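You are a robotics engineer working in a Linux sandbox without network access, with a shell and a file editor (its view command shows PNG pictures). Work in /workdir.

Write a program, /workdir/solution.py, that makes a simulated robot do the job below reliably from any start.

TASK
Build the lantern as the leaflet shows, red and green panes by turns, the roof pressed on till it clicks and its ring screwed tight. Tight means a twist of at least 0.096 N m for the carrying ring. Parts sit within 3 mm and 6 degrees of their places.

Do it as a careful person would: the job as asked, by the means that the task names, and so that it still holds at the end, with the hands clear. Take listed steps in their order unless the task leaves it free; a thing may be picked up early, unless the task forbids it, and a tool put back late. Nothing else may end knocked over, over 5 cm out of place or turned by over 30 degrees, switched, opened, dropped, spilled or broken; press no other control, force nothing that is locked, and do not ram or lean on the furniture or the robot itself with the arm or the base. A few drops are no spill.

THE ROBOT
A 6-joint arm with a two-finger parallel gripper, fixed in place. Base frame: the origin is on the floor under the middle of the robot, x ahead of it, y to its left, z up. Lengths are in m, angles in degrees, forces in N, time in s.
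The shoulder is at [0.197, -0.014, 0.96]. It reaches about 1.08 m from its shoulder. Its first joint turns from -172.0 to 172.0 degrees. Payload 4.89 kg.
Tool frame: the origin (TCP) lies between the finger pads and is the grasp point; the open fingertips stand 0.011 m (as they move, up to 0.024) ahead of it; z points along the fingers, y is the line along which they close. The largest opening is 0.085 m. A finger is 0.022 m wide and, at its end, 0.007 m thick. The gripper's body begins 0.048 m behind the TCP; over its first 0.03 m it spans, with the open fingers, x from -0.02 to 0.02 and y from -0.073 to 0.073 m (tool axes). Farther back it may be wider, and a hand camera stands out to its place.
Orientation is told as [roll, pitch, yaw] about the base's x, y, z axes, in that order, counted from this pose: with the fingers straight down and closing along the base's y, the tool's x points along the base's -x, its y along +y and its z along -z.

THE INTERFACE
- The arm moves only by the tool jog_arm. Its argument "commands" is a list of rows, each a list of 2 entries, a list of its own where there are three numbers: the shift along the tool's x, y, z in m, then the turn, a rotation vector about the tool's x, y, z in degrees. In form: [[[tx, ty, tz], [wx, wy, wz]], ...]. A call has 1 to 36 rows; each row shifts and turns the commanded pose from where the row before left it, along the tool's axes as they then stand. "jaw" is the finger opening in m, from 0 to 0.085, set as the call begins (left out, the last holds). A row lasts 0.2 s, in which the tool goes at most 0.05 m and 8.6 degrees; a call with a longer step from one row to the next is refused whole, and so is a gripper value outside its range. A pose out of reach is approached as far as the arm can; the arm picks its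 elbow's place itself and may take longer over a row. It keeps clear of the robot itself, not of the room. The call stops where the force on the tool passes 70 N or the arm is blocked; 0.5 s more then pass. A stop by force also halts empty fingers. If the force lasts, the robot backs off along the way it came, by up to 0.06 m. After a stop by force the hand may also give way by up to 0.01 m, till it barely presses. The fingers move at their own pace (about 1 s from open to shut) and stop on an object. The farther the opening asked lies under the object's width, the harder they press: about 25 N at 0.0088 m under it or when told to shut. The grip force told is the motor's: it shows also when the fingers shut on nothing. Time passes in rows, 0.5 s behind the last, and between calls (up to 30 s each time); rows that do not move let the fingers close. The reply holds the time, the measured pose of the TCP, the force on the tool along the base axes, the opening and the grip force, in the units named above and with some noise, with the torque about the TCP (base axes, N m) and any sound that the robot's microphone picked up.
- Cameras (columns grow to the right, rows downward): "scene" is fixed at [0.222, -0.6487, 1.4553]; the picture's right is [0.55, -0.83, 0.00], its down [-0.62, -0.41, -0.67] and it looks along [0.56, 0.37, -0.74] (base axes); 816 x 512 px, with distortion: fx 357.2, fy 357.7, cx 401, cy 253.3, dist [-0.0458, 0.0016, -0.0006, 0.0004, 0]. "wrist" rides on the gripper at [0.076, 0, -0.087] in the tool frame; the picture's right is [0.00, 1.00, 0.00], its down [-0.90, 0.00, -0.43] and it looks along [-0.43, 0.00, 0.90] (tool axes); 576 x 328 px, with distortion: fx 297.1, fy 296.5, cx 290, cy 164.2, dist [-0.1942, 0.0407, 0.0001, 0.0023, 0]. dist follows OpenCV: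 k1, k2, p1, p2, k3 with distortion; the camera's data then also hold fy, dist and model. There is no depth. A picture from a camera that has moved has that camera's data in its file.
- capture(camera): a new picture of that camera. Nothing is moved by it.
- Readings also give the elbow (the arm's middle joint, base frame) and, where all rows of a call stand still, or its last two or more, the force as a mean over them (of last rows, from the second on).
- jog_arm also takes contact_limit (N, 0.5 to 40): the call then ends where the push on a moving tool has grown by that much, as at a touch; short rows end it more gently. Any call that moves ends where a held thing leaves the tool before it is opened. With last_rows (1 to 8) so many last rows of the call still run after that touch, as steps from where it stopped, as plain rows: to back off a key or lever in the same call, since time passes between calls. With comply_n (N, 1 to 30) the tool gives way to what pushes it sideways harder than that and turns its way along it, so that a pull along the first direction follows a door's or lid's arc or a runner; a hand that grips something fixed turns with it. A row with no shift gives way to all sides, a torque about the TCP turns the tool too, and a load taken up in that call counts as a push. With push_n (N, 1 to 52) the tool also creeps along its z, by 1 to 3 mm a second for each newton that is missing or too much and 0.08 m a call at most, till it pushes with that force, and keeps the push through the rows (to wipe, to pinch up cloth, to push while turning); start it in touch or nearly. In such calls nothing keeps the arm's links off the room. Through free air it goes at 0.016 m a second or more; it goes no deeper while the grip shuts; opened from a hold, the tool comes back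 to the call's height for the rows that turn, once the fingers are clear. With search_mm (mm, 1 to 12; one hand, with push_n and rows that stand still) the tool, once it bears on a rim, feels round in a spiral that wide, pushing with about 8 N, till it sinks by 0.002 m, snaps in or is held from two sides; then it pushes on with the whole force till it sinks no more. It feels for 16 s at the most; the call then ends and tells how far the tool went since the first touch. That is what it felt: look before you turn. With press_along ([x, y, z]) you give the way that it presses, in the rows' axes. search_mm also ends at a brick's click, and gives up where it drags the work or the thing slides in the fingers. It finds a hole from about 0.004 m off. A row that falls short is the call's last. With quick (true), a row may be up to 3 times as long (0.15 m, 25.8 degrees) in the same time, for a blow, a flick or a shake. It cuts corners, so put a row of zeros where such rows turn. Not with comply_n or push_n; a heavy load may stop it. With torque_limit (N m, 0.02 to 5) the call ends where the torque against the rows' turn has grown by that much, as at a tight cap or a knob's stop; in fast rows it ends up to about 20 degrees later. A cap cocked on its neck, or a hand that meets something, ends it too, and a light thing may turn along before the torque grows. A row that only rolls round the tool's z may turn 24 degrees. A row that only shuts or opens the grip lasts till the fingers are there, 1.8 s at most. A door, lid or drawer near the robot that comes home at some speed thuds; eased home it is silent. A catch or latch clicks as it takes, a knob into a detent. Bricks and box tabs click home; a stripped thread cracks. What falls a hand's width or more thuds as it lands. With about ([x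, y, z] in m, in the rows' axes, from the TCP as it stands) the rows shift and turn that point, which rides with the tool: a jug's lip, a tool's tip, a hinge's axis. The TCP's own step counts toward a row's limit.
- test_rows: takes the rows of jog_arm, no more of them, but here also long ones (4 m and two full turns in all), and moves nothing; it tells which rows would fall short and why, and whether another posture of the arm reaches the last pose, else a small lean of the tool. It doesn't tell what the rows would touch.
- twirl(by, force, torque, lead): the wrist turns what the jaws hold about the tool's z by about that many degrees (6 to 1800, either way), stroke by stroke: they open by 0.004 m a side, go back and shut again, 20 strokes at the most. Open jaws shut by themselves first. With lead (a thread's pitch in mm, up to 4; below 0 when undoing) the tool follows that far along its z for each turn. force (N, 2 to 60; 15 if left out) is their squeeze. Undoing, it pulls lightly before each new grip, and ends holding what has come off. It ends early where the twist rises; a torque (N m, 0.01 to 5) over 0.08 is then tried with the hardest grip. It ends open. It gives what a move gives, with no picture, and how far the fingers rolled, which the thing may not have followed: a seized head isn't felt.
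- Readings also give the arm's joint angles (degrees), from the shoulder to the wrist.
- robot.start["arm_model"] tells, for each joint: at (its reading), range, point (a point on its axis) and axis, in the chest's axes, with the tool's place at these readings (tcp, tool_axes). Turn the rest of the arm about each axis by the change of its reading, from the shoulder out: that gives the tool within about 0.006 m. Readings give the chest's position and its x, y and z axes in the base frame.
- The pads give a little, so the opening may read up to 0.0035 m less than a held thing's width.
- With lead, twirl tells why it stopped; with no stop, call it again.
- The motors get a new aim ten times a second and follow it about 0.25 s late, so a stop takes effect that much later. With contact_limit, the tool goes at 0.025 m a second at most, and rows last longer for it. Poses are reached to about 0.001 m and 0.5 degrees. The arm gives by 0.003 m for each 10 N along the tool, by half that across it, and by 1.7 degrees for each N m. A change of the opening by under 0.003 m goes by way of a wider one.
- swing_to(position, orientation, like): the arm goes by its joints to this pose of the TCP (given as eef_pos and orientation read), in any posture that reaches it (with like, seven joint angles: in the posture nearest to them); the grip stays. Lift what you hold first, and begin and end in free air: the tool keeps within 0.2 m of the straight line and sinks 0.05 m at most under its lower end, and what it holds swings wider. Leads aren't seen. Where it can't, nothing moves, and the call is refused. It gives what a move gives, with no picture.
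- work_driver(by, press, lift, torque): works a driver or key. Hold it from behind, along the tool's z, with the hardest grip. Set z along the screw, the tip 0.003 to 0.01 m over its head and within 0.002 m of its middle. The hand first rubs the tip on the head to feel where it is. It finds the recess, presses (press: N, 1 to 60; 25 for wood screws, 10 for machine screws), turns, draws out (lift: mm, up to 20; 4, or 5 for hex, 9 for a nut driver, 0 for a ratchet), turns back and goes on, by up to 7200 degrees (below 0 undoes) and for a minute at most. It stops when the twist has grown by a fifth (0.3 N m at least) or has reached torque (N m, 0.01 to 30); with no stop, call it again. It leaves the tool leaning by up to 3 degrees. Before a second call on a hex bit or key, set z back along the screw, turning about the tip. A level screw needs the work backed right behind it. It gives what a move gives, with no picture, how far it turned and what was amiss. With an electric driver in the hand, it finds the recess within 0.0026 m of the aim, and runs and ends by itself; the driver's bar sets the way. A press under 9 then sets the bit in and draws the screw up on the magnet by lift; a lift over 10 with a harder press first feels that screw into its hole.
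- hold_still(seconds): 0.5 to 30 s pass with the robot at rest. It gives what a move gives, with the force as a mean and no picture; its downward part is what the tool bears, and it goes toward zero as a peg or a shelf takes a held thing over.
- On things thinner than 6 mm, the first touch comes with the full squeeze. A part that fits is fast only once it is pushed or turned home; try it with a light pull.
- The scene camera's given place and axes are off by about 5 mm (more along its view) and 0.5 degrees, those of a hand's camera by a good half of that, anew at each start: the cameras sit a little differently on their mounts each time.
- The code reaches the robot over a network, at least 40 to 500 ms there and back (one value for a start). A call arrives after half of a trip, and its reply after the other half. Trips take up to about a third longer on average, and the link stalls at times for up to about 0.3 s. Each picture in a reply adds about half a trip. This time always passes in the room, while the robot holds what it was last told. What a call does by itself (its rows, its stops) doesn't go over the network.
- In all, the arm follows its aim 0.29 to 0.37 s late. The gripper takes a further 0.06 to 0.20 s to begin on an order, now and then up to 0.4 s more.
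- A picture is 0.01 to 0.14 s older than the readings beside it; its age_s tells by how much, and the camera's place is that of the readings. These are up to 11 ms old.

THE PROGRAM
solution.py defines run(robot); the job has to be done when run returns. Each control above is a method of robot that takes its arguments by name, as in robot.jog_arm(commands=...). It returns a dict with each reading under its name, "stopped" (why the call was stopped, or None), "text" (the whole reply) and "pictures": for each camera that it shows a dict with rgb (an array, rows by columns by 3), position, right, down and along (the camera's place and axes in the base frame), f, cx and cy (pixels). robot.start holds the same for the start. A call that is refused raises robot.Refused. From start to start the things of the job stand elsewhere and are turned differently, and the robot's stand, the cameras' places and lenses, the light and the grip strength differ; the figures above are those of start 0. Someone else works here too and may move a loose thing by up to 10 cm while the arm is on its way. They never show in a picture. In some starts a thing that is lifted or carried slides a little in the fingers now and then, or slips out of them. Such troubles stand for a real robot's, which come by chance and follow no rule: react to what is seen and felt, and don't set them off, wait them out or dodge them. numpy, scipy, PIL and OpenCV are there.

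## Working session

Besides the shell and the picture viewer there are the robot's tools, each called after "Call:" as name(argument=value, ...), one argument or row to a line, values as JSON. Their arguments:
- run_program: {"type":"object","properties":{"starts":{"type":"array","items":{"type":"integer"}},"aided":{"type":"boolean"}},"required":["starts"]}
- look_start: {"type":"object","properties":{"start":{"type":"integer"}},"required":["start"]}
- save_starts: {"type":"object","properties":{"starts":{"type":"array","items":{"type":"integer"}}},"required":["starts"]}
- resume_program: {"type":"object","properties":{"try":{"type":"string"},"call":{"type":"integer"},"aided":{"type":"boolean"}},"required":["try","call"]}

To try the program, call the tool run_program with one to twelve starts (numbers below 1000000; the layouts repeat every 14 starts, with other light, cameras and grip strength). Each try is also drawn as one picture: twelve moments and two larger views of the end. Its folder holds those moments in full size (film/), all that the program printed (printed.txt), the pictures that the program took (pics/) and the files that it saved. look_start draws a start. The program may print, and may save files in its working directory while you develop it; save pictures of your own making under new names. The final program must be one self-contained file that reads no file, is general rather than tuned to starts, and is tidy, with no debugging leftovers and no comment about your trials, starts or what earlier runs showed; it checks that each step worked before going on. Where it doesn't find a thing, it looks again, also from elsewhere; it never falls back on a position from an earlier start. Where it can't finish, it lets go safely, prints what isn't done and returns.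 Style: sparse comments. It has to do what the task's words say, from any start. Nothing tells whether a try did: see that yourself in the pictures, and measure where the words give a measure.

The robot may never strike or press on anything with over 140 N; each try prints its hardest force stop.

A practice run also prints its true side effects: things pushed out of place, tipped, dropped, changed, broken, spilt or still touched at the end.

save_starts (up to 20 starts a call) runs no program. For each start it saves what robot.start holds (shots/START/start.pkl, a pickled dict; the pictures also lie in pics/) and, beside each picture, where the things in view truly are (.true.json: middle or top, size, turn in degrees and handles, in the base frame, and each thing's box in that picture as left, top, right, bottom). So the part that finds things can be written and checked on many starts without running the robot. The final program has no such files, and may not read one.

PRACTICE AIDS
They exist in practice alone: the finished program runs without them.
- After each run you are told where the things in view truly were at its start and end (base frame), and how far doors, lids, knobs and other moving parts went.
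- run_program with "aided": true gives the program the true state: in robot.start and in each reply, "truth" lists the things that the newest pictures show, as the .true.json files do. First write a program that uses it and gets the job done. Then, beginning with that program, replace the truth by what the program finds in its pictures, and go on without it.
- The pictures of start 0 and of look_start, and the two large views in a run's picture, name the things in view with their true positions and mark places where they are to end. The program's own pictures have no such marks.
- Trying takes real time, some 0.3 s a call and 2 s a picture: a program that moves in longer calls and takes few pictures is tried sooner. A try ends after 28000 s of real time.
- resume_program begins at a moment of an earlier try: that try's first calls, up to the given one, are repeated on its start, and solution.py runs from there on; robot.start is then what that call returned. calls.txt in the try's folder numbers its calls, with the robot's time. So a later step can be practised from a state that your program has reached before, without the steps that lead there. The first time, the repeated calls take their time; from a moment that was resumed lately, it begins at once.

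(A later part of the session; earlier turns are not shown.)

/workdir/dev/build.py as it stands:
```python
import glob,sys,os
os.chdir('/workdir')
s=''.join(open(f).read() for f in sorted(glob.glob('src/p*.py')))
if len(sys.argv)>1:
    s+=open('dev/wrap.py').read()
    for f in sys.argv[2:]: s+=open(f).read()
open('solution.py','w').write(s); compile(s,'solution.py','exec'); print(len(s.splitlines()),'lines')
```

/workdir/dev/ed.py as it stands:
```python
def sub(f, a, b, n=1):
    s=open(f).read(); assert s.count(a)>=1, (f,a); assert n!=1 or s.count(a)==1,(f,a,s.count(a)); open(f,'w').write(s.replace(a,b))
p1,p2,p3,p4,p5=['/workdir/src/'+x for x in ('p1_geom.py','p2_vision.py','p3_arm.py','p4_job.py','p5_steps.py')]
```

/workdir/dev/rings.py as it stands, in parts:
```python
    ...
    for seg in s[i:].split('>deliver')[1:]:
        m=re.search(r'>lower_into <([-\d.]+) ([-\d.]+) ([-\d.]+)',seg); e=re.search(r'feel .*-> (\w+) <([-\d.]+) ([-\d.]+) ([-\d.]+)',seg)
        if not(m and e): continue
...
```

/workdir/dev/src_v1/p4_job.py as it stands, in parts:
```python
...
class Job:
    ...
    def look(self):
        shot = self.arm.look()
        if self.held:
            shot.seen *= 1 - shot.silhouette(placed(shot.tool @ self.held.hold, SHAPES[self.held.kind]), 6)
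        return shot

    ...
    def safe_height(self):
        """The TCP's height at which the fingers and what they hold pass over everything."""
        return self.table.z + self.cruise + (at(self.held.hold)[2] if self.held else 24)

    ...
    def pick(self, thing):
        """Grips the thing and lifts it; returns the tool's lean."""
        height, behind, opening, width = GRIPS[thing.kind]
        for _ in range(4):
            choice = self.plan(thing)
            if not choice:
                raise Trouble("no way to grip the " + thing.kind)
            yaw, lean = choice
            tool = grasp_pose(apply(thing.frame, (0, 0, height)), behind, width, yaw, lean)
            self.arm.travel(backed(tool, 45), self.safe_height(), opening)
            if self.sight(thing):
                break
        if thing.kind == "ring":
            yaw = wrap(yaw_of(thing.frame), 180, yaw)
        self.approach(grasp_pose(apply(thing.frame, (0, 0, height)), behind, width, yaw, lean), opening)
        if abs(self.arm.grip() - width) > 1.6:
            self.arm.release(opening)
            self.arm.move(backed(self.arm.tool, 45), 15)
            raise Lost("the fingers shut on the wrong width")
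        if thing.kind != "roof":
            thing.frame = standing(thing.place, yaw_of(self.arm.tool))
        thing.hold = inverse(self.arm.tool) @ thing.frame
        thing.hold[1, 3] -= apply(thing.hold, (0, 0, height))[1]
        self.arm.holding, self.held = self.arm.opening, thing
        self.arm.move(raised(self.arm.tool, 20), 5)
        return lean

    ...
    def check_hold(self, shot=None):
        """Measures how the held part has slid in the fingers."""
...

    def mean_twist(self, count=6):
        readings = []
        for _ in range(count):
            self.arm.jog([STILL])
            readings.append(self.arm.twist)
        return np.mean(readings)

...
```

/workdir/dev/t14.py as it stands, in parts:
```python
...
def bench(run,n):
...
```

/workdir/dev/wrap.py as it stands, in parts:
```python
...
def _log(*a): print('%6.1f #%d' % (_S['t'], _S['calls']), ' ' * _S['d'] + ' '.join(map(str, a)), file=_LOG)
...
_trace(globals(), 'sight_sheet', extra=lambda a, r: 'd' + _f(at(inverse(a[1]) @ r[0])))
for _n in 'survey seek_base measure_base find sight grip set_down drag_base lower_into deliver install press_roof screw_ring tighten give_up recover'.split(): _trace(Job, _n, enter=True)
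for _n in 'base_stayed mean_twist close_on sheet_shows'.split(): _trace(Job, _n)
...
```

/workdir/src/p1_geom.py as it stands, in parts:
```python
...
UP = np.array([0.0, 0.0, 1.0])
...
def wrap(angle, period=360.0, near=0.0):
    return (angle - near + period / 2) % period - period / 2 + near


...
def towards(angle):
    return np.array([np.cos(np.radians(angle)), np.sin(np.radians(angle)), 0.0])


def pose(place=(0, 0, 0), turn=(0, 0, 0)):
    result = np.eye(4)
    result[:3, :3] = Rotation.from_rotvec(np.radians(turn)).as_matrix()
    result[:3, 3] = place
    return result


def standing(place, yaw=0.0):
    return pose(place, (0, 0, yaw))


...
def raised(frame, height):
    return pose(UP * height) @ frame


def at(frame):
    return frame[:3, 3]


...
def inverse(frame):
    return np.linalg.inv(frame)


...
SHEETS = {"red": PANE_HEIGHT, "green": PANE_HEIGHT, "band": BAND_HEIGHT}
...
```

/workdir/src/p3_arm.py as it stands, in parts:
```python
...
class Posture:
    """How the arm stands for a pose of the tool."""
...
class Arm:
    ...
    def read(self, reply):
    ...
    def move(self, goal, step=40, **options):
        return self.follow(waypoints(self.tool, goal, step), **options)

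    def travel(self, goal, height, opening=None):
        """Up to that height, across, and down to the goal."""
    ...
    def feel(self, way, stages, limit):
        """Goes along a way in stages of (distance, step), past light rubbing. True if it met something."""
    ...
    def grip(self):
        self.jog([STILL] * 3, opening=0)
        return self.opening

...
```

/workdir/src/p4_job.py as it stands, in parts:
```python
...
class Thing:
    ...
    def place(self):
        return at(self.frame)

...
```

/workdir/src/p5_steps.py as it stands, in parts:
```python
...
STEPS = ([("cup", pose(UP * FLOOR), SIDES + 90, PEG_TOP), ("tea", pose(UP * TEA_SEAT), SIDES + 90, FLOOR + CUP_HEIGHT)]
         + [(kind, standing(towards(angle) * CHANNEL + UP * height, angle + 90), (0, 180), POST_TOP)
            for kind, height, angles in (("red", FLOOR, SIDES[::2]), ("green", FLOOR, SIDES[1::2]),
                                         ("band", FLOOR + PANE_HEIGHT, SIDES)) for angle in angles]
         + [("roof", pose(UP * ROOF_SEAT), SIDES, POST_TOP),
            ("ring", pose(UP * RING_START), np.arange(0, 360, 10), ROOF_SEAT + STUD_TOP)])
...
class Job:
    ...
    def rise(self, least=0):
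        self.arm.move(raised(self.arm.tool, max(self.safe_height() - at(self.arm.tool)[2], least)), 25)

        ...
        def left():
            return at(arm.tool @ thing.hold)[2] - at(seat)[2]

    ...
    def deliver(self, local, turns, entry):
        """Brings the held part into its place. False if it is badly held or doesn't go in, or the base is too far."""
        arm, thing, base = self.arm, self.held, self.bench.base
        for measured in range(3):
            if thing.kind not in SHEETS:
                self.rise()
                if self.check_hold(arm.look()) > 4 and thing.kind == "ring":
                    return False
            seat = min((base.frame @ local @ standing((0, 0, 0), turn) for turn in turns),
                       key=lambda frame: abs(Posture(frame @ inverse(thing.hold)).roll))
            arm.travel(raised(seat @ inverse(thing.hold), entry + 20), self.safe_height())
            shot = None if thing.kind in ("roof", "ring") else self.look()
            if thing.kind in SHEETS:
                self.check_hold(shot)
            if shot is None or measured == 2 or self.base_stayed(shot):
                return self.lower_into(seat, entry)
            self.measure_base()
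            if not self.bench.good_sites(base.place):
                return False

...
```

```bash
cd /workdir && for s in 0 5 6 9 11 12; do echo "=== $s"; awk '/DROP slide/{f=1} f' runs/039_start$s/log.txt | grep -v -E "snap [0-9]|refine|sight|base_stayed|locate|settle|TRUTH (red|green|pier|leaf|candle|tea|lantern base)|resting|measure_base|close_on|>grip|let_go|mean_twist" | sed 's/ t0\.[0-9]>/>/g; s/feel .*->/feel/; s/  */ /g' | cut -c1-130 | awk '/>give_up/{exit} {print}' | head -34; done
```

```text
=== 0
 152.1 #98 DROP slide 12.547401589603396
 153.7 #99 >deliver <0.0 0.0 172.4 y0.0>,..,3.10
 160.3 #102 >lower_into <680.8 -348.8 912.1 y-222.6>,3.10
 166.9 #108 feel True <680.3 -348.6 961.4 y-42.6> F[-1.2 0.4 -2.7]
 169.5 #110 grip -> 5.70 
 169.5 #110 lower_into -> False 
 169.5 #111 deliver -> False 
 169.5 #111 >set_down 
 175.2 #112 ** stopped in row 24: the force on the tool passed its limit at 89 N (the readings are from after the stop) {'heard': 
 175.2 #112 !set_down Trouble the arm was stopped on its way: stopped in row 24: the force on the tool passed its limit at 89 N (t
 175.2 #112 !install Trouble the arm was stopped on its way: stopped in row 24: the force on the tool passed its limit at 89 N (th
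=== 5
 255.8 #139 DROP slide 7.190241896678344
 257.4 #140 >deliver <0.0 0.0 172.4 y0.0>,..,3.10
 263.9 #143 >lower_into <813.1 -323.0 912.8 y-210.2>,3.10
 277.3 #153 feel True <814.3 -323.8 960.0 y-29.9> F[-0.5 0.3 0.8]
 280.5 #155 grip -> 5.50 
 280.5 #155 lower_into -> False 
 280.5 #156 deliver -> False 
 280.5 #156 >set_down 
 285.8 #157 ** stopped in row 21: the force on the tool passed its limit at 70 N (the readings are from after the stop) {'heard': 
 285.8 #157 !set_down Trouble the arm was stopped on its way: stopped in row 21: the force on the tool passed its limit at 70 N (t
 285.8 #157 !install Trouble the arm was stopped on its way: stopped in row 21: the force on the tool passed its limit at 70 N (th
=== 6
 282.5 #164 DROP slide 6.330794352499652
 283.9 #165 >deliver <0.0 0.0 172.4 y0.0>,..,3.10
 290.7 #168 >lower_into <762.8 -296.1 912.2 y-208.1>,3.10
 296.7 #173 feel True <762.7 -296.0 957.8 y-27.8> F[-0.4 0.1 -1. ]
 299.4 #175 grip -> 5.60 
 299.4 #175 lower_into -> False 
 299.4 #176 deliver -> False 
 299.4 #176 >set_down 
 309.7 #180 feel True <345.3 -626.8 791.0 y-65.8> F[0.8 0.4 0.8]
 339.5 #193 feel False <345.9 -627.3 779.8 y-66.2> F[ 0.2 -1.1 0. ]
 341.5 #194 grip -> 6.20 
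 343.0 #195 >deliver <0.0 0.0 172.4 y0.0>,..,3.10
 350.3 #198 DROP off stud
 350.3 #198 >lower_into <764.3 -300.0 912.2 y-208.1>,3.10
 361.6 #208 feel True <765.0 -300.0 956.8 y-28.3> F[ 0.1 -0.6 -0.8]
 364.4 #210 grip -> 6.20 
 364.4 #210 lower_into -> False 
 364.4 #211 deliver -> False 
 364.4 #211 >set_down 
 375.1 #214 feel True <345.6 -626.5 781.2 y-65.4> F[ 0.1 -0.2 0.4]
 403.9 #226 feel False <345.5 -624.6 778.5 y-65.9> F[-0.3 -0.7 -0.4]
 407.9 #229 grip -> 5.90 
 409.4 #230 >deliver <0.0 0.0 172.4 y0.0>,..,3.10
 416.7 #233 >lower_into <762.7 -295.8 912.2 y-208.1>,3.10
 426.4 #241 feel True <762.9 -295.8 953.0 y-28.1> F[ 1.5 -0.3 -0.4]
 426.4 #241 lower_into -> True 
 426.4 #242 deliver -> True 
 426.4 #242 >screw_ring 
 544.8 #292 ** stopped in row 13: the torque grew by the amount asked {} <763.2 -296.0 949.0 y-8.2> w6.1
 544.8 #292 >tighten 
 550.8 #293 grip -> 6.10 
 624.7 #376 tighten -> True 
 629.1 #379 END real 376 s, cpu 11 mount [ 0.77 0.12 -2.13]
=== 9
 184.0 #115 DROP slide 8.145668714816566
 185.6 #116 >deliver <0.0 0.0 172.4 y0.0>,..,3.10
 191.8 #119 >lower_into <748.3 -218.6 912.9 y-209.3>,3.10
 204.8 #130 feel True <748.2 -218.4 959.1 y-29.4> F[ 0.3 0.2 -1.1]
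 207.7 #132 grip -> 5.50 
 207.7 #132 lower_into -> False 
 207.7 #133 deliver -> False 
 207.7 #133 >set_down 
 216.2 #136 feel True <573.6 -541.3 791.7 y-46.4> F[ 0.3 -0.5 0.6]
 248.2 #150 feel False <574.3 -542.4 780.3 y-46.8> F[-0.4 -0.2 0.2]
 250.1 #151 grip -> 5.90 
 251.7 #152 >deliver <0.0 0.0 172.4 y0.0>,..,3.10
 258.2 #155 DROP off stud
 258.2 #155 >lower_into <752.5 -216.8 912.9 y-209.2>,3.10
 264.7 #160 feel True <753.0 -217.9 956.8 y-29.5> F[ 1.7 -1.1 0.3]
 267.6 #162 grip -> 5.90 
 267.6 #162 lower_into -> False 
 267.6 #163 deliver -> False 
 267.6 #163 >set_down 
 281.0 #169 feel True <574.1 -541.7 780.9 y-46.7> F[-0.1 -0.3 1.1]
 312.8 #183 feel False <574.6 -541.3 781.3 y-45.8> F[1. 1. 0.5]
 314.7 #184 grip -> 6.20 
 316.3 #185 >deliver <0.0 0.0 172.4 y0.0>,..,3.10
 323.2 #188 >lower_into <748.2 -218.6 912.9 y-209.2>,3.10
 331.1 #194 feel True <749.1 -219.0 953.4 y-29.4> F[ 1. -0.8 -0.5]
 331.1 #194 lower_into -> True 
 331.1 #195 deliver -> True 
 331.1 #195 >screw_ring 
 447.9 #241 ** stopped in row 15: the torque grew by the amount asked {} <748.9 -218.7 948.4 y-21.5> w8.5
 447.9 #241 >tighten 
 449.2 #242 grip -> 6.40 
 461.9 #255 tighten -> True 
 466.6 #258 END real 263 s, cpu 9 mount [-3.73 1.71 -2.72]
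=== 11
 260.0 #131 DROP slide 10.525636150297942
 261.8 #132 >deliver <0.0 0.0 172.4 y0.0>,..,3.10
 269.4 #135 >lower_into <806.4 -208.4 912.0 y-28.0>,3.10
 277.9 #141 feel True <806.9 -208.4 961.0 y-27.9> F[ 0.1 -0.6 -1.1]
 280.9 #143 grip -> 5.80 
 280.9 #143 lower_into -> False 
 280.9 #144 deliver -> False 
 280.9 #144 >set_down 
 287.3 #145 ** stopped in row 25: the force on the tool passed its limit at 70 N (the readings are from after the stop) {'heard': 
 287.3 #145 !set_down Trouble the arm was stopped on its way: stopped in row 25: the force on the tool passed its limit at 70 N (t
 287.3 #145 !install Trouble the arm was stopped on its way: stopped in row 25: the force on the tool passed its limit at 70 N (th
=== 12
 172.8 #104 DROP slide 6.3859308931278065
 174.4 #105 >deliver <0.0 0.0 172.4 y0.0>,..,3.10
 181.0 #108 >lower_into <749.7 -145.8 912.8 y-206.9>,3.10
 191.1 #116 feel True <750.5 -146.4 957.2 y-26.9> F[-0.4 -2.1 -0.3]
 194.0 #118 grip -> 5.60 
 194.0 #118 lower_into -> False 
 194.0 #119 deliver -> False 
 194.0 #119 >set_down 
 200.0 #120 ** stopped in row 25: the force on the tool passed its limit at 70 N (the readings are from after the stop) {'heard': 
 200.0 #120 !set_down Trouble the arm was stopped on its way: stopped in row 25: the force on the tool passed its limit at 70 N (t
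 200.0 #120 !install Trouble the arm was stopped on its way: stopped in row 25: the force on the tool passed its limit at 70 N (th
```

```bash
cd /workdir && for s in 0 5 11 12; do echo "=== $s"; awk '/DROP slide/{f=1} f' runs/039_start$s/log.txt | grep -E "\*\*|TRUTH (lantern roof|carry)|snap" | sed 's/stopped in row.*stop)//' | cut -c1-150 | head -8; done; echo; awk '$1>=162 && $1<=176' runs/039_start0/joints.txt | sed -E 's/\[[^]]*\] w/w/' | cut -c1-150;  awk '$1>=272 && $1<=282' runs/039_start5/joints.txt | sed -E 's/\[[^]]*\] w/w/' | cut -c1-150; awk '$1>=292 && $1<=301' runs/039_start6/joints.txt | sed -E 's/\[[^]]*\] w/w/' | cut -c1-150; awk '$1>=544 && $1<=625' runs/039_start6/log.txt | grep mean_tw | awk '{printf "%s ", $NF}'
```

```text
=== 0
 155.8 #101   snap 22
 169.5 #111   snap 23
 175.2 #112   **  {'heard': 'pop'} <482.0 -705.3 850.1 y-58.7 t1.6> w6.6
 178.7 #113   **  {} <478.1 -702.7 850.8 y-59.1 t0.1> w5.9
=== 5
 259.8 #142   snap 26
 280.5 #156   snap 27
 285.8 #157   **  {'heard': 'pop'} <636.6 -580.6 850.6 y-45.1 t0.9> w6.0
 289.6 #158   **  {} <636.0 -582.2 850.1 y-45.0 t1.4> w6.5
=== 11
 264.2 #134   snap 31
 280.9 #144   snap 32
 287.3 #145   **  {'heard': 'pop'} <478.9 -509.2 850.6 y-50.6 t0.9> w6.1
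 291.0 #146   **  {} <474.3 -505.4 851.4 y-50.6 t0.2> w6.1
=== 12
 176.6 #107   snap 22
 194.0 #119   snap 23
 200.0 #120   **  {'heard': 'pop'} <580.2 -545.5 854.0 y-46.2 t1.0> w6.1
 203.9 #121   **  {} <578.4 -544.8 850.1 y-46.7 t1.0> w6.3

162.5 #104 <681.0 -349.1 964.8 y-42.6 t0.3> w5.7 F[0.85, -0.85, 0.67] T[-0.02, -0.01, -0.02] 
163.6 #105 <680.9 -349.0 963.8 y-42.6 t0.3> w5.7 F[0.6, -0.7, -2.8] T[0.01, -0.01, 0.0] stopped in row 2: the force on the tool changed by as much a
164.7 #106 <681.2 -349.1 962.9 y-42.6 t0.3> w5.7 F[1.2, 0.1, -0.7] T[0.01, 0.0, 0.0] stopped in row 3: the force on the tool changed by as much a
165.8 #107 <680.8 -349.0 961.9 y-42.6 t0.3> w5.7 F[-1.2, -0.1, -2.3] T[0.02, -0.02, 0.01] stopped in row 3: the force on the tool changed by as much a
166.9 #108 <680.3 -348.6 961.4 y-42.6 t0.3> w5.7 F[-1.2, 0.4, -2.7] T[0.0, 0.02, 0.0] stopped in row 2: the force on the tool changed by as much a
167.8 #109 <680.5 -348.5 966.3 y-42.6 t0.3> w5.7 F[-0.2, -0.4, -2.4] T[-0.01, -0.01, 0.0] 
169.5 #110 <680.5 -348.6 966.3 y-42.6 t0.3> w5.7 F[-0.22, 0.09, -0.57] T[-0.01, -0.01, 0.0] 
175.2 #112 <482.0 -705.3 850.1 y-58.7 t1.6> w6.6 F[-0.1, 0.4, 0.7] T[-0.04, -0.02, 0.01] stopped in row 24: the force on the tool passed its limit at
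272.8 #150 <813.5 -322.6 965.6 y-29.9 t0.1> w5.7 F[0.0, -0.3, -0.6] T[0.01, 0.01, -0.02] 
274.4 #151 <813.5 -322.7 965.5 y-29.9 t0.1> w5.7 F[0.0, -0.17, -0.44] T[0.0, -0.02, -0.03] 
276.1 #152 <814.2 -323.7 960.0 y-29.9 t0.1> w6.1 F[1.0, 1.1, -0.8] T[-0.01, -0.01, 0.01] stopped in row 5: the force on the tool changed by as much a
277.3 #153 <814.3 -323.8 960.0 y-29.9 t0.1> w6.1 F[-0.5, 0.3, 0.8] T[-0.02, 0.02, -0.01] stopped in row 2: the force on the tool changed by as much a
278.6 #154 <813.6 -323.7 963.9 y-29.9 t0.1> w5.5 F[-1.2, 0.8, -2.4] T[-0.01, 0.02, 0.05] 
280.5 #155 <813.7 -323.7 964.4 y-29.8 t0.4> w5.5 F[-0.36, 0.52, -2.69] T[-0.02, 0.0, 0.05] 
292.9 #170 <763.4 -295.9 964.5 y-27.8 t0.3> w5.6 F[0.2, -1.0, -1.1] T[0.01, 0.02, -0.01] 
294.1 #171 <763.4 -295.9 964.3 y-27.8 t0.4> w5.6 F[-0.18, -0.05, -0.47] T[0.02, -0.04, -0.04] 
295.6 #172 <762.8 -296.0 958.4 y-27.8 t0.3> w5.6 F[0.7, -1.0, -0.6] T[0.01, -0.05, 0.03] stopped in row 5: the force on the tool changed by as much a
296.7 #173 <762.7 -296.0 957.8 y-27.8 t0.4> w5.6 F[-0.4, 0.1, -1.0] T[-0.02, -0.02, -0.02] stopped in row 3: the force on the tool changed by as much 
297.8 #174 <762.8 -295.7 963.1 y-27.8 t0.4> w5.6 F[-0.8, -0.6, -2.8] T[0.0, 0.01, 0.03] 
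299.4 #175 <763.0 -295.9 964.5 y-27.8 t0.3> w5.6 F[0.03, 0.17, -0.03] T[0.0, 0.01, 0.02] 
-0.08 0.03 0.08 0.07 0.10 0.10 0.12 0.12 0.13 0.14 0.13 0.15 
```

```bash
cd /workdir && for s in 0 5 6 9 11 12; do awk '/DROP slide/{f=1} f' runs/039_start$s/log.txt | grep -E "lower_into +->|snap [0-9]+$" | grep -B1 -A1 "lower_into" | grep -A1 lower_into | grep snap | awk -v s=$s '{printf "%s:%s ", s, $NF}'; done; echo; python3 dev/sn.py ring1.png 3 0.9 039_start0:22,23 039_start5:27 039_start11:32 039_start12:23 039_start9:23; sed -n 140,162p src/p1_geom.py; grep -n "def refine" -A48 src/p2_vision.py
```

```text
0:23 5:27 6:36 6:42 6:48 9:24 9:30 9:36 11:32 12:23 
    return [apply(frame, part) for part in shape]


# A shape is a list of convex parts.
SHEETS = {"red": PANE_HEIGHT, "green": PANE_HEIGHT, "band": BAND_HEIGHT}
SHAPES = {
    "base": base_shape(),
    "roof": [lathe([(62.6, 0), (62.6, 11.1), (54.5, 15.6)], 6),
             lathe([(54.5, 15.6), (42.8, 32.7), (27.9, 44.8), (12.2, 51)], 6),
             lathe([(12.2, 40), (12.2, 64.5)]), lathe([(2.2, 50), (2.2, STUD_TOP)], 12)],
    "cup": [lathe([(15.8, 0), (15.8, 1.4), (7.1, 8.5)]), lathe([(7.1, 5), (7.1, 40)]),
            lathe([(7.1, 32.8), (22.2, 42.6), (22.2, CUP_HEIGHT)])],
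    "ring": [lathe([(10.15, 0), (10.15, 3.1), (7.3, 5.7)], 24),
             lathe([(7.3, 3), (7.3, 13.4), (3, 16.4)], 24)] + hoop(14.9, 2.63, 31),
    "tea": [lathe([(19, TEA_HEIGHT - 0.01), (19, TEA_HEIGHT)])],
    "rack": slabs(RACK_WIDTH, RACK_LENGTH, RACK_HEIGHT),
    **{kind: slabs(SHEET_WIDTH, SHEET_THICK, height) for kind, height in SHEETS.items()},
}
RACK_TABS = [box((-13, 13), (side * 116, side * 146), (0, 8)) for side in (1, -1)]
LYING_TILTS = {"cup": (80, 180), "ring": (101,)}
PERIOD = {"base": 60, "roof": 60, "ring": 180, "rack": 180}

# The same things as the hand has to keep clear of them.
287:def refine(shots, shape, frame, spread, colour="brass", reaches=(8, 5, 3, 2, 2),
288-           pivot=None, blockers=(), calibrate=False):
289-    """Fits a shape's rim to the pictures. spread: how far it may shift and turn about the pivot's axes.
290-
291-    Returns the pose and, for each picture, the share of the rim that was found where it should be.
292-    """
293-    eye, pivot = shots[0].eye, frame if pivot is None else pivot
294-    spread = np.r_[spread, np.array([3, 3, 3, 0.4, 0.4, 0.4]) * calibrate].astype(float)
295-    free, state = np.flatnonzero(spread), np.zeros(12)
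296-    mount = eye.mount
297-
298-    def moved_by(values):
299-        eye.mount = mount @ pose(values[6:9], values[9:])
300-        return pivot @ pose(values[:3], values[3:6]) @ inverse(pivot) @ frame
301-
302-    for reach in reaches:
303-        now, marks, support = moved_by(state), [], []
304-        for shot in shots:
305-            points, pixels, normal = outline(shot, placed(now, shape), placed(now, blockers))
306-            offset = find_edges(shot, pixels, normal, colour, reach) if len(points) else np.zeros(0)
307-            good = np.isfinite(offset)
308-            support.append((abs(offset[good]) < 1).sum() / max(len(points), 20))
309-            marks.append((shot, apply(inverse(now), points[good]), normal[good],
310-                          (pixels[good] * normal[good]).sum(1) + offset[good]))
311-
312-        def misfit(values):
313-            moved = moved_by(values)
314-            return np.concatenate([(s.pixel(apply(moved, p)) * n).sum(1) - e for s, p, n, e in marks])
315-
316-        error = misfit(state)
317-        slope = np.stack([(misfit(state + np.eye(12)[i] * 0.01) - error) / 0.01 for i in free], 1)
318-        step, stiffness = np.zeros(len(free)), spread[free] ** -2
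319-        for _ in range(6):
320-            weight = 1 / (1 + ((error + slope @ step) / (0.2 * reach)) ** 2)
321-            step = np.linalg.solve(slope.T @ (slope * weight[:, None]) + np.diag(stiffness),
322-                                   -slope.T @ (weight * error) - stiffness * state[free])
323-        state[free] += step
324-    return moved_by(state), np.array(support)
325-
326-
327-def sight_sheet(shot, frame, height, colour, across=0.0, along=6.0, down=0.0):
328-    """Finds a sheet that is seen edge-on, within so much of the pose. Returns its pose and how plain it is."""
329-    def look(image, x, y, z):
330-        return sample(image, shot.pixel(apply(frame, np.stack(np.broadcast_arrays(x, y, z), -1))))
331-
332-    half, mask = SHEET_WIDTH / 2, shot[colour]
333-    span = np.linspace(3 - half, half - 3, 16)
334-    ys = np.arange(-across, across + 0.1, 0.25)
335-    strips = look(mask, span, (ys[:, None] + [-2.5, -1, 0, 1, 2.5])[..., None], height).mean(2)
```

View /workdir/v/ring1.png

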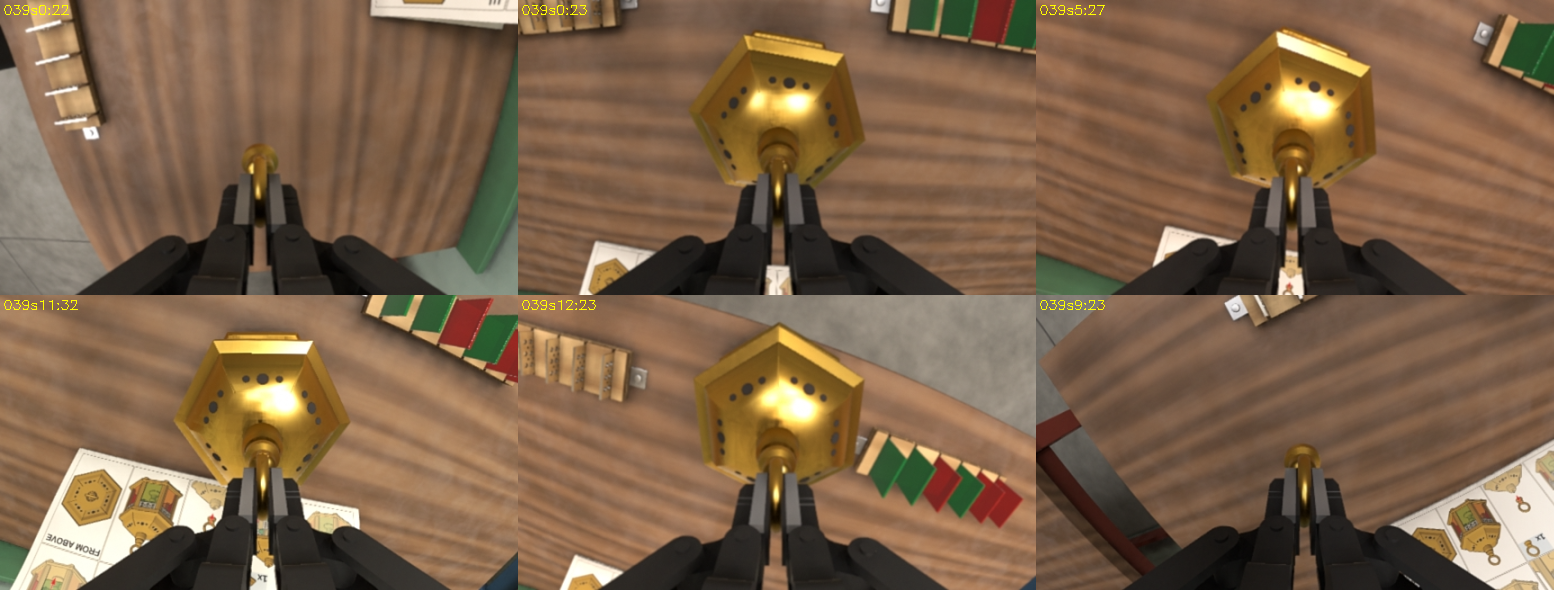

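```bash
cd /workdir && python3 - <<'E'
exec(open('dev/ed.py').read())
sub(p5,'''        if thing.kind == "ring":
            seated = -5 < left() < 3
        else:
            beside = thing.kind in SHEETS and abs(at(inverse(seat) @ arm.tool @ thing.hold)[1]) > 3.2
            seated = (left() < min(entry / 2, 9) and not beside) or (thing.kind == "roof" and arm.latched)
        if met and seated:
            return True
        arm.move(raised(arm.tool, entry + 9 - left()), 5)
        arm.grip()
        return False
''','''        if thing.kind == "ring":
            return (met and left() > -5 and (left() < 3 or not arm.latched)) or self.ring_holds()
        beside = thing.kind in SHEETS and abs(at(inverse(seat) @ arm.tool @ thing.hold)[1]) > 3.2
        if met and ((left() < min(entry / 2, 9) and not beside) or (thing.kind == "roof" and arm.latched)):
            return True
        arm.move(raised(arm.tool, entry + 9 - left()), 5)
        return False
''')
sub(p5,'''            if thing.kind not in SHEETS:
                self.rise()
                if self.check_hold(arm.look()) > 4 and thing.kind == "ring":
                    return False
            seat = min((base.frame @ local @ standing((0, 0, 0), turn) for turn in turns),
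                       key=lambda frame: abs(Posture(frame @ inverse(thing.hold)).roll))
''','''            seat = min((base.frame @ local @ standing((0, 0, 0), turn) for turn in turns),
                       key=lambda frame: abs(Posture(frame @ inverse(thing.hold)).roll))
            if thing.kind == "ring":
                # Just beside the roof, the ring shows against the table.
                arm.travel(raised(seat @ inverse(thing.hold), 45) @ pose((-75, 0, 0)), self.safe_height())
                if self.check_hold(arm.look()) > 4:
                    return False
            elif thing.kind not in SHEETS:
                self.rise()
                self.check_hold(arm.look())
''')
sub(p5,'''    def mean_twist(self''','''    def ring_holds(self):
        """A light pull: a ring on its thread holds the hand back or unlatches the roof; a free one comes away."""
        arm, before, latched = self.arm, self.arm.tool, self.arm.latched
        if not arm.move(raised(before, 12), 2, contact_limit=1.5):
            arm.grip()
            arm.move(raised(arm.tool, 8), 4)
            if arm.latched == latched:
                return False
        arm.feel(-UP, [(at(arm.tool)[2] - at(before)[2] + 1, 1.5)], 2)
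        return True

    def mean_twist(self''')
sub('dev/wrap.py','press_roof screw_ring','press_roof ring_holds screw_ring')
E
cat > dev/x_ring.py <<'E'
# roof and ring only; 1: seen slide, 2: beside its stud, 3: unseen slide
_X = {'n': 0}
_grip0, _close0, _lower, _chk = Job.grip, Job.close_on, Job.lower_into, Job.check_hold
del STEPS[2:-2]
del STEPS[:2]
def _grip2(self, thing, sighted=True):
    if thing.kind == 'ring': _X['n'] += 1
    high = thing.kind == 'ring' and _X['n'] in (1, 3)
    if high:
        h = 6 + abs(self.bench.base.place[0] * 100 * _X['n']) % 9
        Job.close_on = lambda s, g: _close0(s, g._replace(tool=raised(g.tool, h)))
    try: _grip0(self, thing, sighted)
    finally: Job.close_on = _close0
    if high: thing.hold = thing.hold @ pose(UP * h); _log('DROP slide', h)
def _chk2(self, shot):
    r = 0 if _X['n'] == 3 else _chk(self, shot)
    _log('hold', self.held.kind, r)
    return r
def _lower2(self, seat, entry):
    if self.held.kind == 'ring' and _X['n'] == 2:
        _log('DROP off stud')
        seat = pose(towards(abs(self.bench.base.place[1] * 1000) % 360) * 4.5) @ seat
    return _lower(self, seat, entry)
Job.grip, Job.lower_into, Job.check_hold = _grip2, _lower2, _chk2
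E
python3 dev/build.py dev dev/x_ring.py; sed -n 1,60p src/p4_job.py; grep -n "def good_sites" -A22 src/p4_job.py
```

```text
1884 lines


# Where each part is gripped: height on the part, how far behind the fingertips, opening to come with, width.
GRIPS = {"cup": (46, 13, 62, 43.6), "tea": (13.5, 5, 56, 38.1), "roof": (58, 5.5, 44, 25.5), "ring": (31, 15, 30, 6),
         "red": (52, 10, 16, 2.9), "green": (52, 10, 16, 2.9), "band": (20, 10, 16, 2.9)}
HOVER, MOST_LEAN, UPRIGHT_COST, LAID_COST = 45, 58, 13, 100
NO_OBSTACLES = np.zeros((0, 4))

# After a grasp that isn't the regular one, the part is set down and gripped anew.
Grasp = namedtuple("Grasp", "tool opening width regular")


class Thing:
    def __init__(self, kind, frame=None, rack=None):
        self.kind, self.rack = kind, rack
        self.frame = np.eye(4) if frame is None else frame
        self.shape, self.blockers, self.tried = SHAPES[kind], [], []
        self.hold = self.grasp = None

    @property
    def place(self):
        return at(self.frame)

    @property
    def upright(self):
        return tilt_of(self.frame) < 1.5

    def parts(self):
        return placed(self.frame, self.shape)


def backed(tool, distance):
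    return tool @ pose((0, 0, -distance))


def lean_of(tool):
    return 180 - tilt_of(tool)


def view_pose(target, distance, yaw, slant):
    """The pose from which the camera looks at the target, at that slant from upright."""
    return tool_pose(target, yaw, slant - 25.4) @ pose(-np.array([76 - 0.429 * distance, 0, 0.903 * distance - 87]))


def upright_grasps(point, behind, opening, width, yaws, most_lean=MOST_LEAN):
    """Grasps from above with their costs, the least leaning first."""
    options = [(abs(lean) + 10 * (lean != 0) + 0.04 * abs(wrap(yaw - bearing(point))), yaw, lean)
               for yaw in yaws for size in range(0, most_lean, 3) for lean in {size, -size}]
    for cost, yaw, lean in sorted(options):
        yield cost, Grasp(tool_pose(point, yaw, lean) @ pose((0, 0, behind - fingertip(width))), opening, width, True)


def fallen_holds(kind):
    """Ways to hold a fallen part: a point on it, the line along which the fingers close, its width there."""
    x, y, z = np.eye(3)
    height, _, _, width = GRIPS[kind]
    if kind in SHEETS:
        top = SHEETS[kind]
        return ([(x * side + z * level, y, width) for side in (0, -17, 17) for level in (height, top, top + 5.5)]
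                + [(y * off + z * level, x, SHEET_WIDTH) for off in (0, -7, 7) for level in (height, top, top / 2, 8)]
316:    def good_sites(self, places, margin=0):
317-        """Whether the hand can work on the base, and at the racks, with the base at these places."""
318-        good = radius(places) < SITE_RADIUS - margin
319-        for sheet in self.loose:
320-            good &= sheet.rack is None or length(places[..., :2] - sheet.place[:2]) > 120 + margin
321-        return good
322-
323-    def lanes(self):
324-        """The room that the hand needs for the parts that the base keeps it from."""
325-        lanes = [NO_OBSTACLES]
326-        for thing in self.loose:
327-            free = thing.rack is None and length((thing.place - self.base.place)[:2]) > CHANNEL
328-            grasp = free and not self.plan(thing) and self.plan(thing, self.base, *self.built)
329-            if grasp:
330-                lanes.append(self.lane(grasp))
331-        return np.vstack(lanes)
332-
333-    def choose_site(self, lanes, *skipped):
334-        """The base's shortest way out of these lanes or, if there are none, to a good place."""
335-        obstacles = self.obstacles(self.base, *skipped)
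336-        obstacles = obstacles[length(obstacles[:, :2] - self.base.place[:2]) > 60]
337-        places, room = self.free_spots(BASE_RADIUS, np.vstack([obstacles, lanes]), 960)
338-        good = (room > 12) & (self.good_sites(places, 12) | (len(lanes) > 0))
```

```bash
cd /workdir && python3 - <<'E'
exec(open('dev/ed.py').read())
sub(p5,'''            if thing.kind == "ring":
                # Just beside the roof, the ring shows against the table.
                arm.travel(raised(seat @ inverse(thing.hold), 45) @ pose((-75, 0, 0)), self.safe_height())
                if self.check_hold(arm.look()) > 4:
                    return False
            elif thing.kind not in SHEETS:
                self.rise()
                self.check_hold(arm.look())
            arm.travel(raised(seat @ inverse(thing.hold), entry + 20), self.safe_height())
''','''            hover = raised(seat @ inverse(thing.hold), entry + 20)
            if thing.kind == "ring":
                # Just short of the roof, the ring still shows against the table.
                aside = pose((0, np.copysign(90, at(inverse(hover) @ arm.tool)[1]), 0))
                arm.travel(raised(hover @ aside, 10), self.safe_height())
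                if self.check_hold(arm.look()) > 4:
                    return False
            elif thing.kind not in SHEETS:
                self.rise()
                self.check_hold(arm.look())
            arm.travel(raised(seat @ inverse(thing.hold), entry + 20), self.safe_height())
''')
sub(p5,'''            hover = raised(seat @ inverse(thing.hold), entry + 20)
            if thing.kind == "ring":
                # Just short of the roof, the ring still shows against the table.
                aside = pose((0, np.copysign(90, at(inverse(hover) @ arm.tool)[1]), 0))
                arm.travel(raised(hover @ aside, 10), self.safe_height())
''','''            if thing.kind == "ring":
                # Just short of the roof, the ring still shows against the table.
                above = raised(seat @ inverse(thing.hold), entry + 30)
                arm.travel(above @ pose((0, np.copysign(90, at(inverse(above) @ arm.tool)[1]), 0)), self.safe_height())
''')
E
python3 dev/build.py dev dev/x_ring.py
```

```text
1885 lines
```

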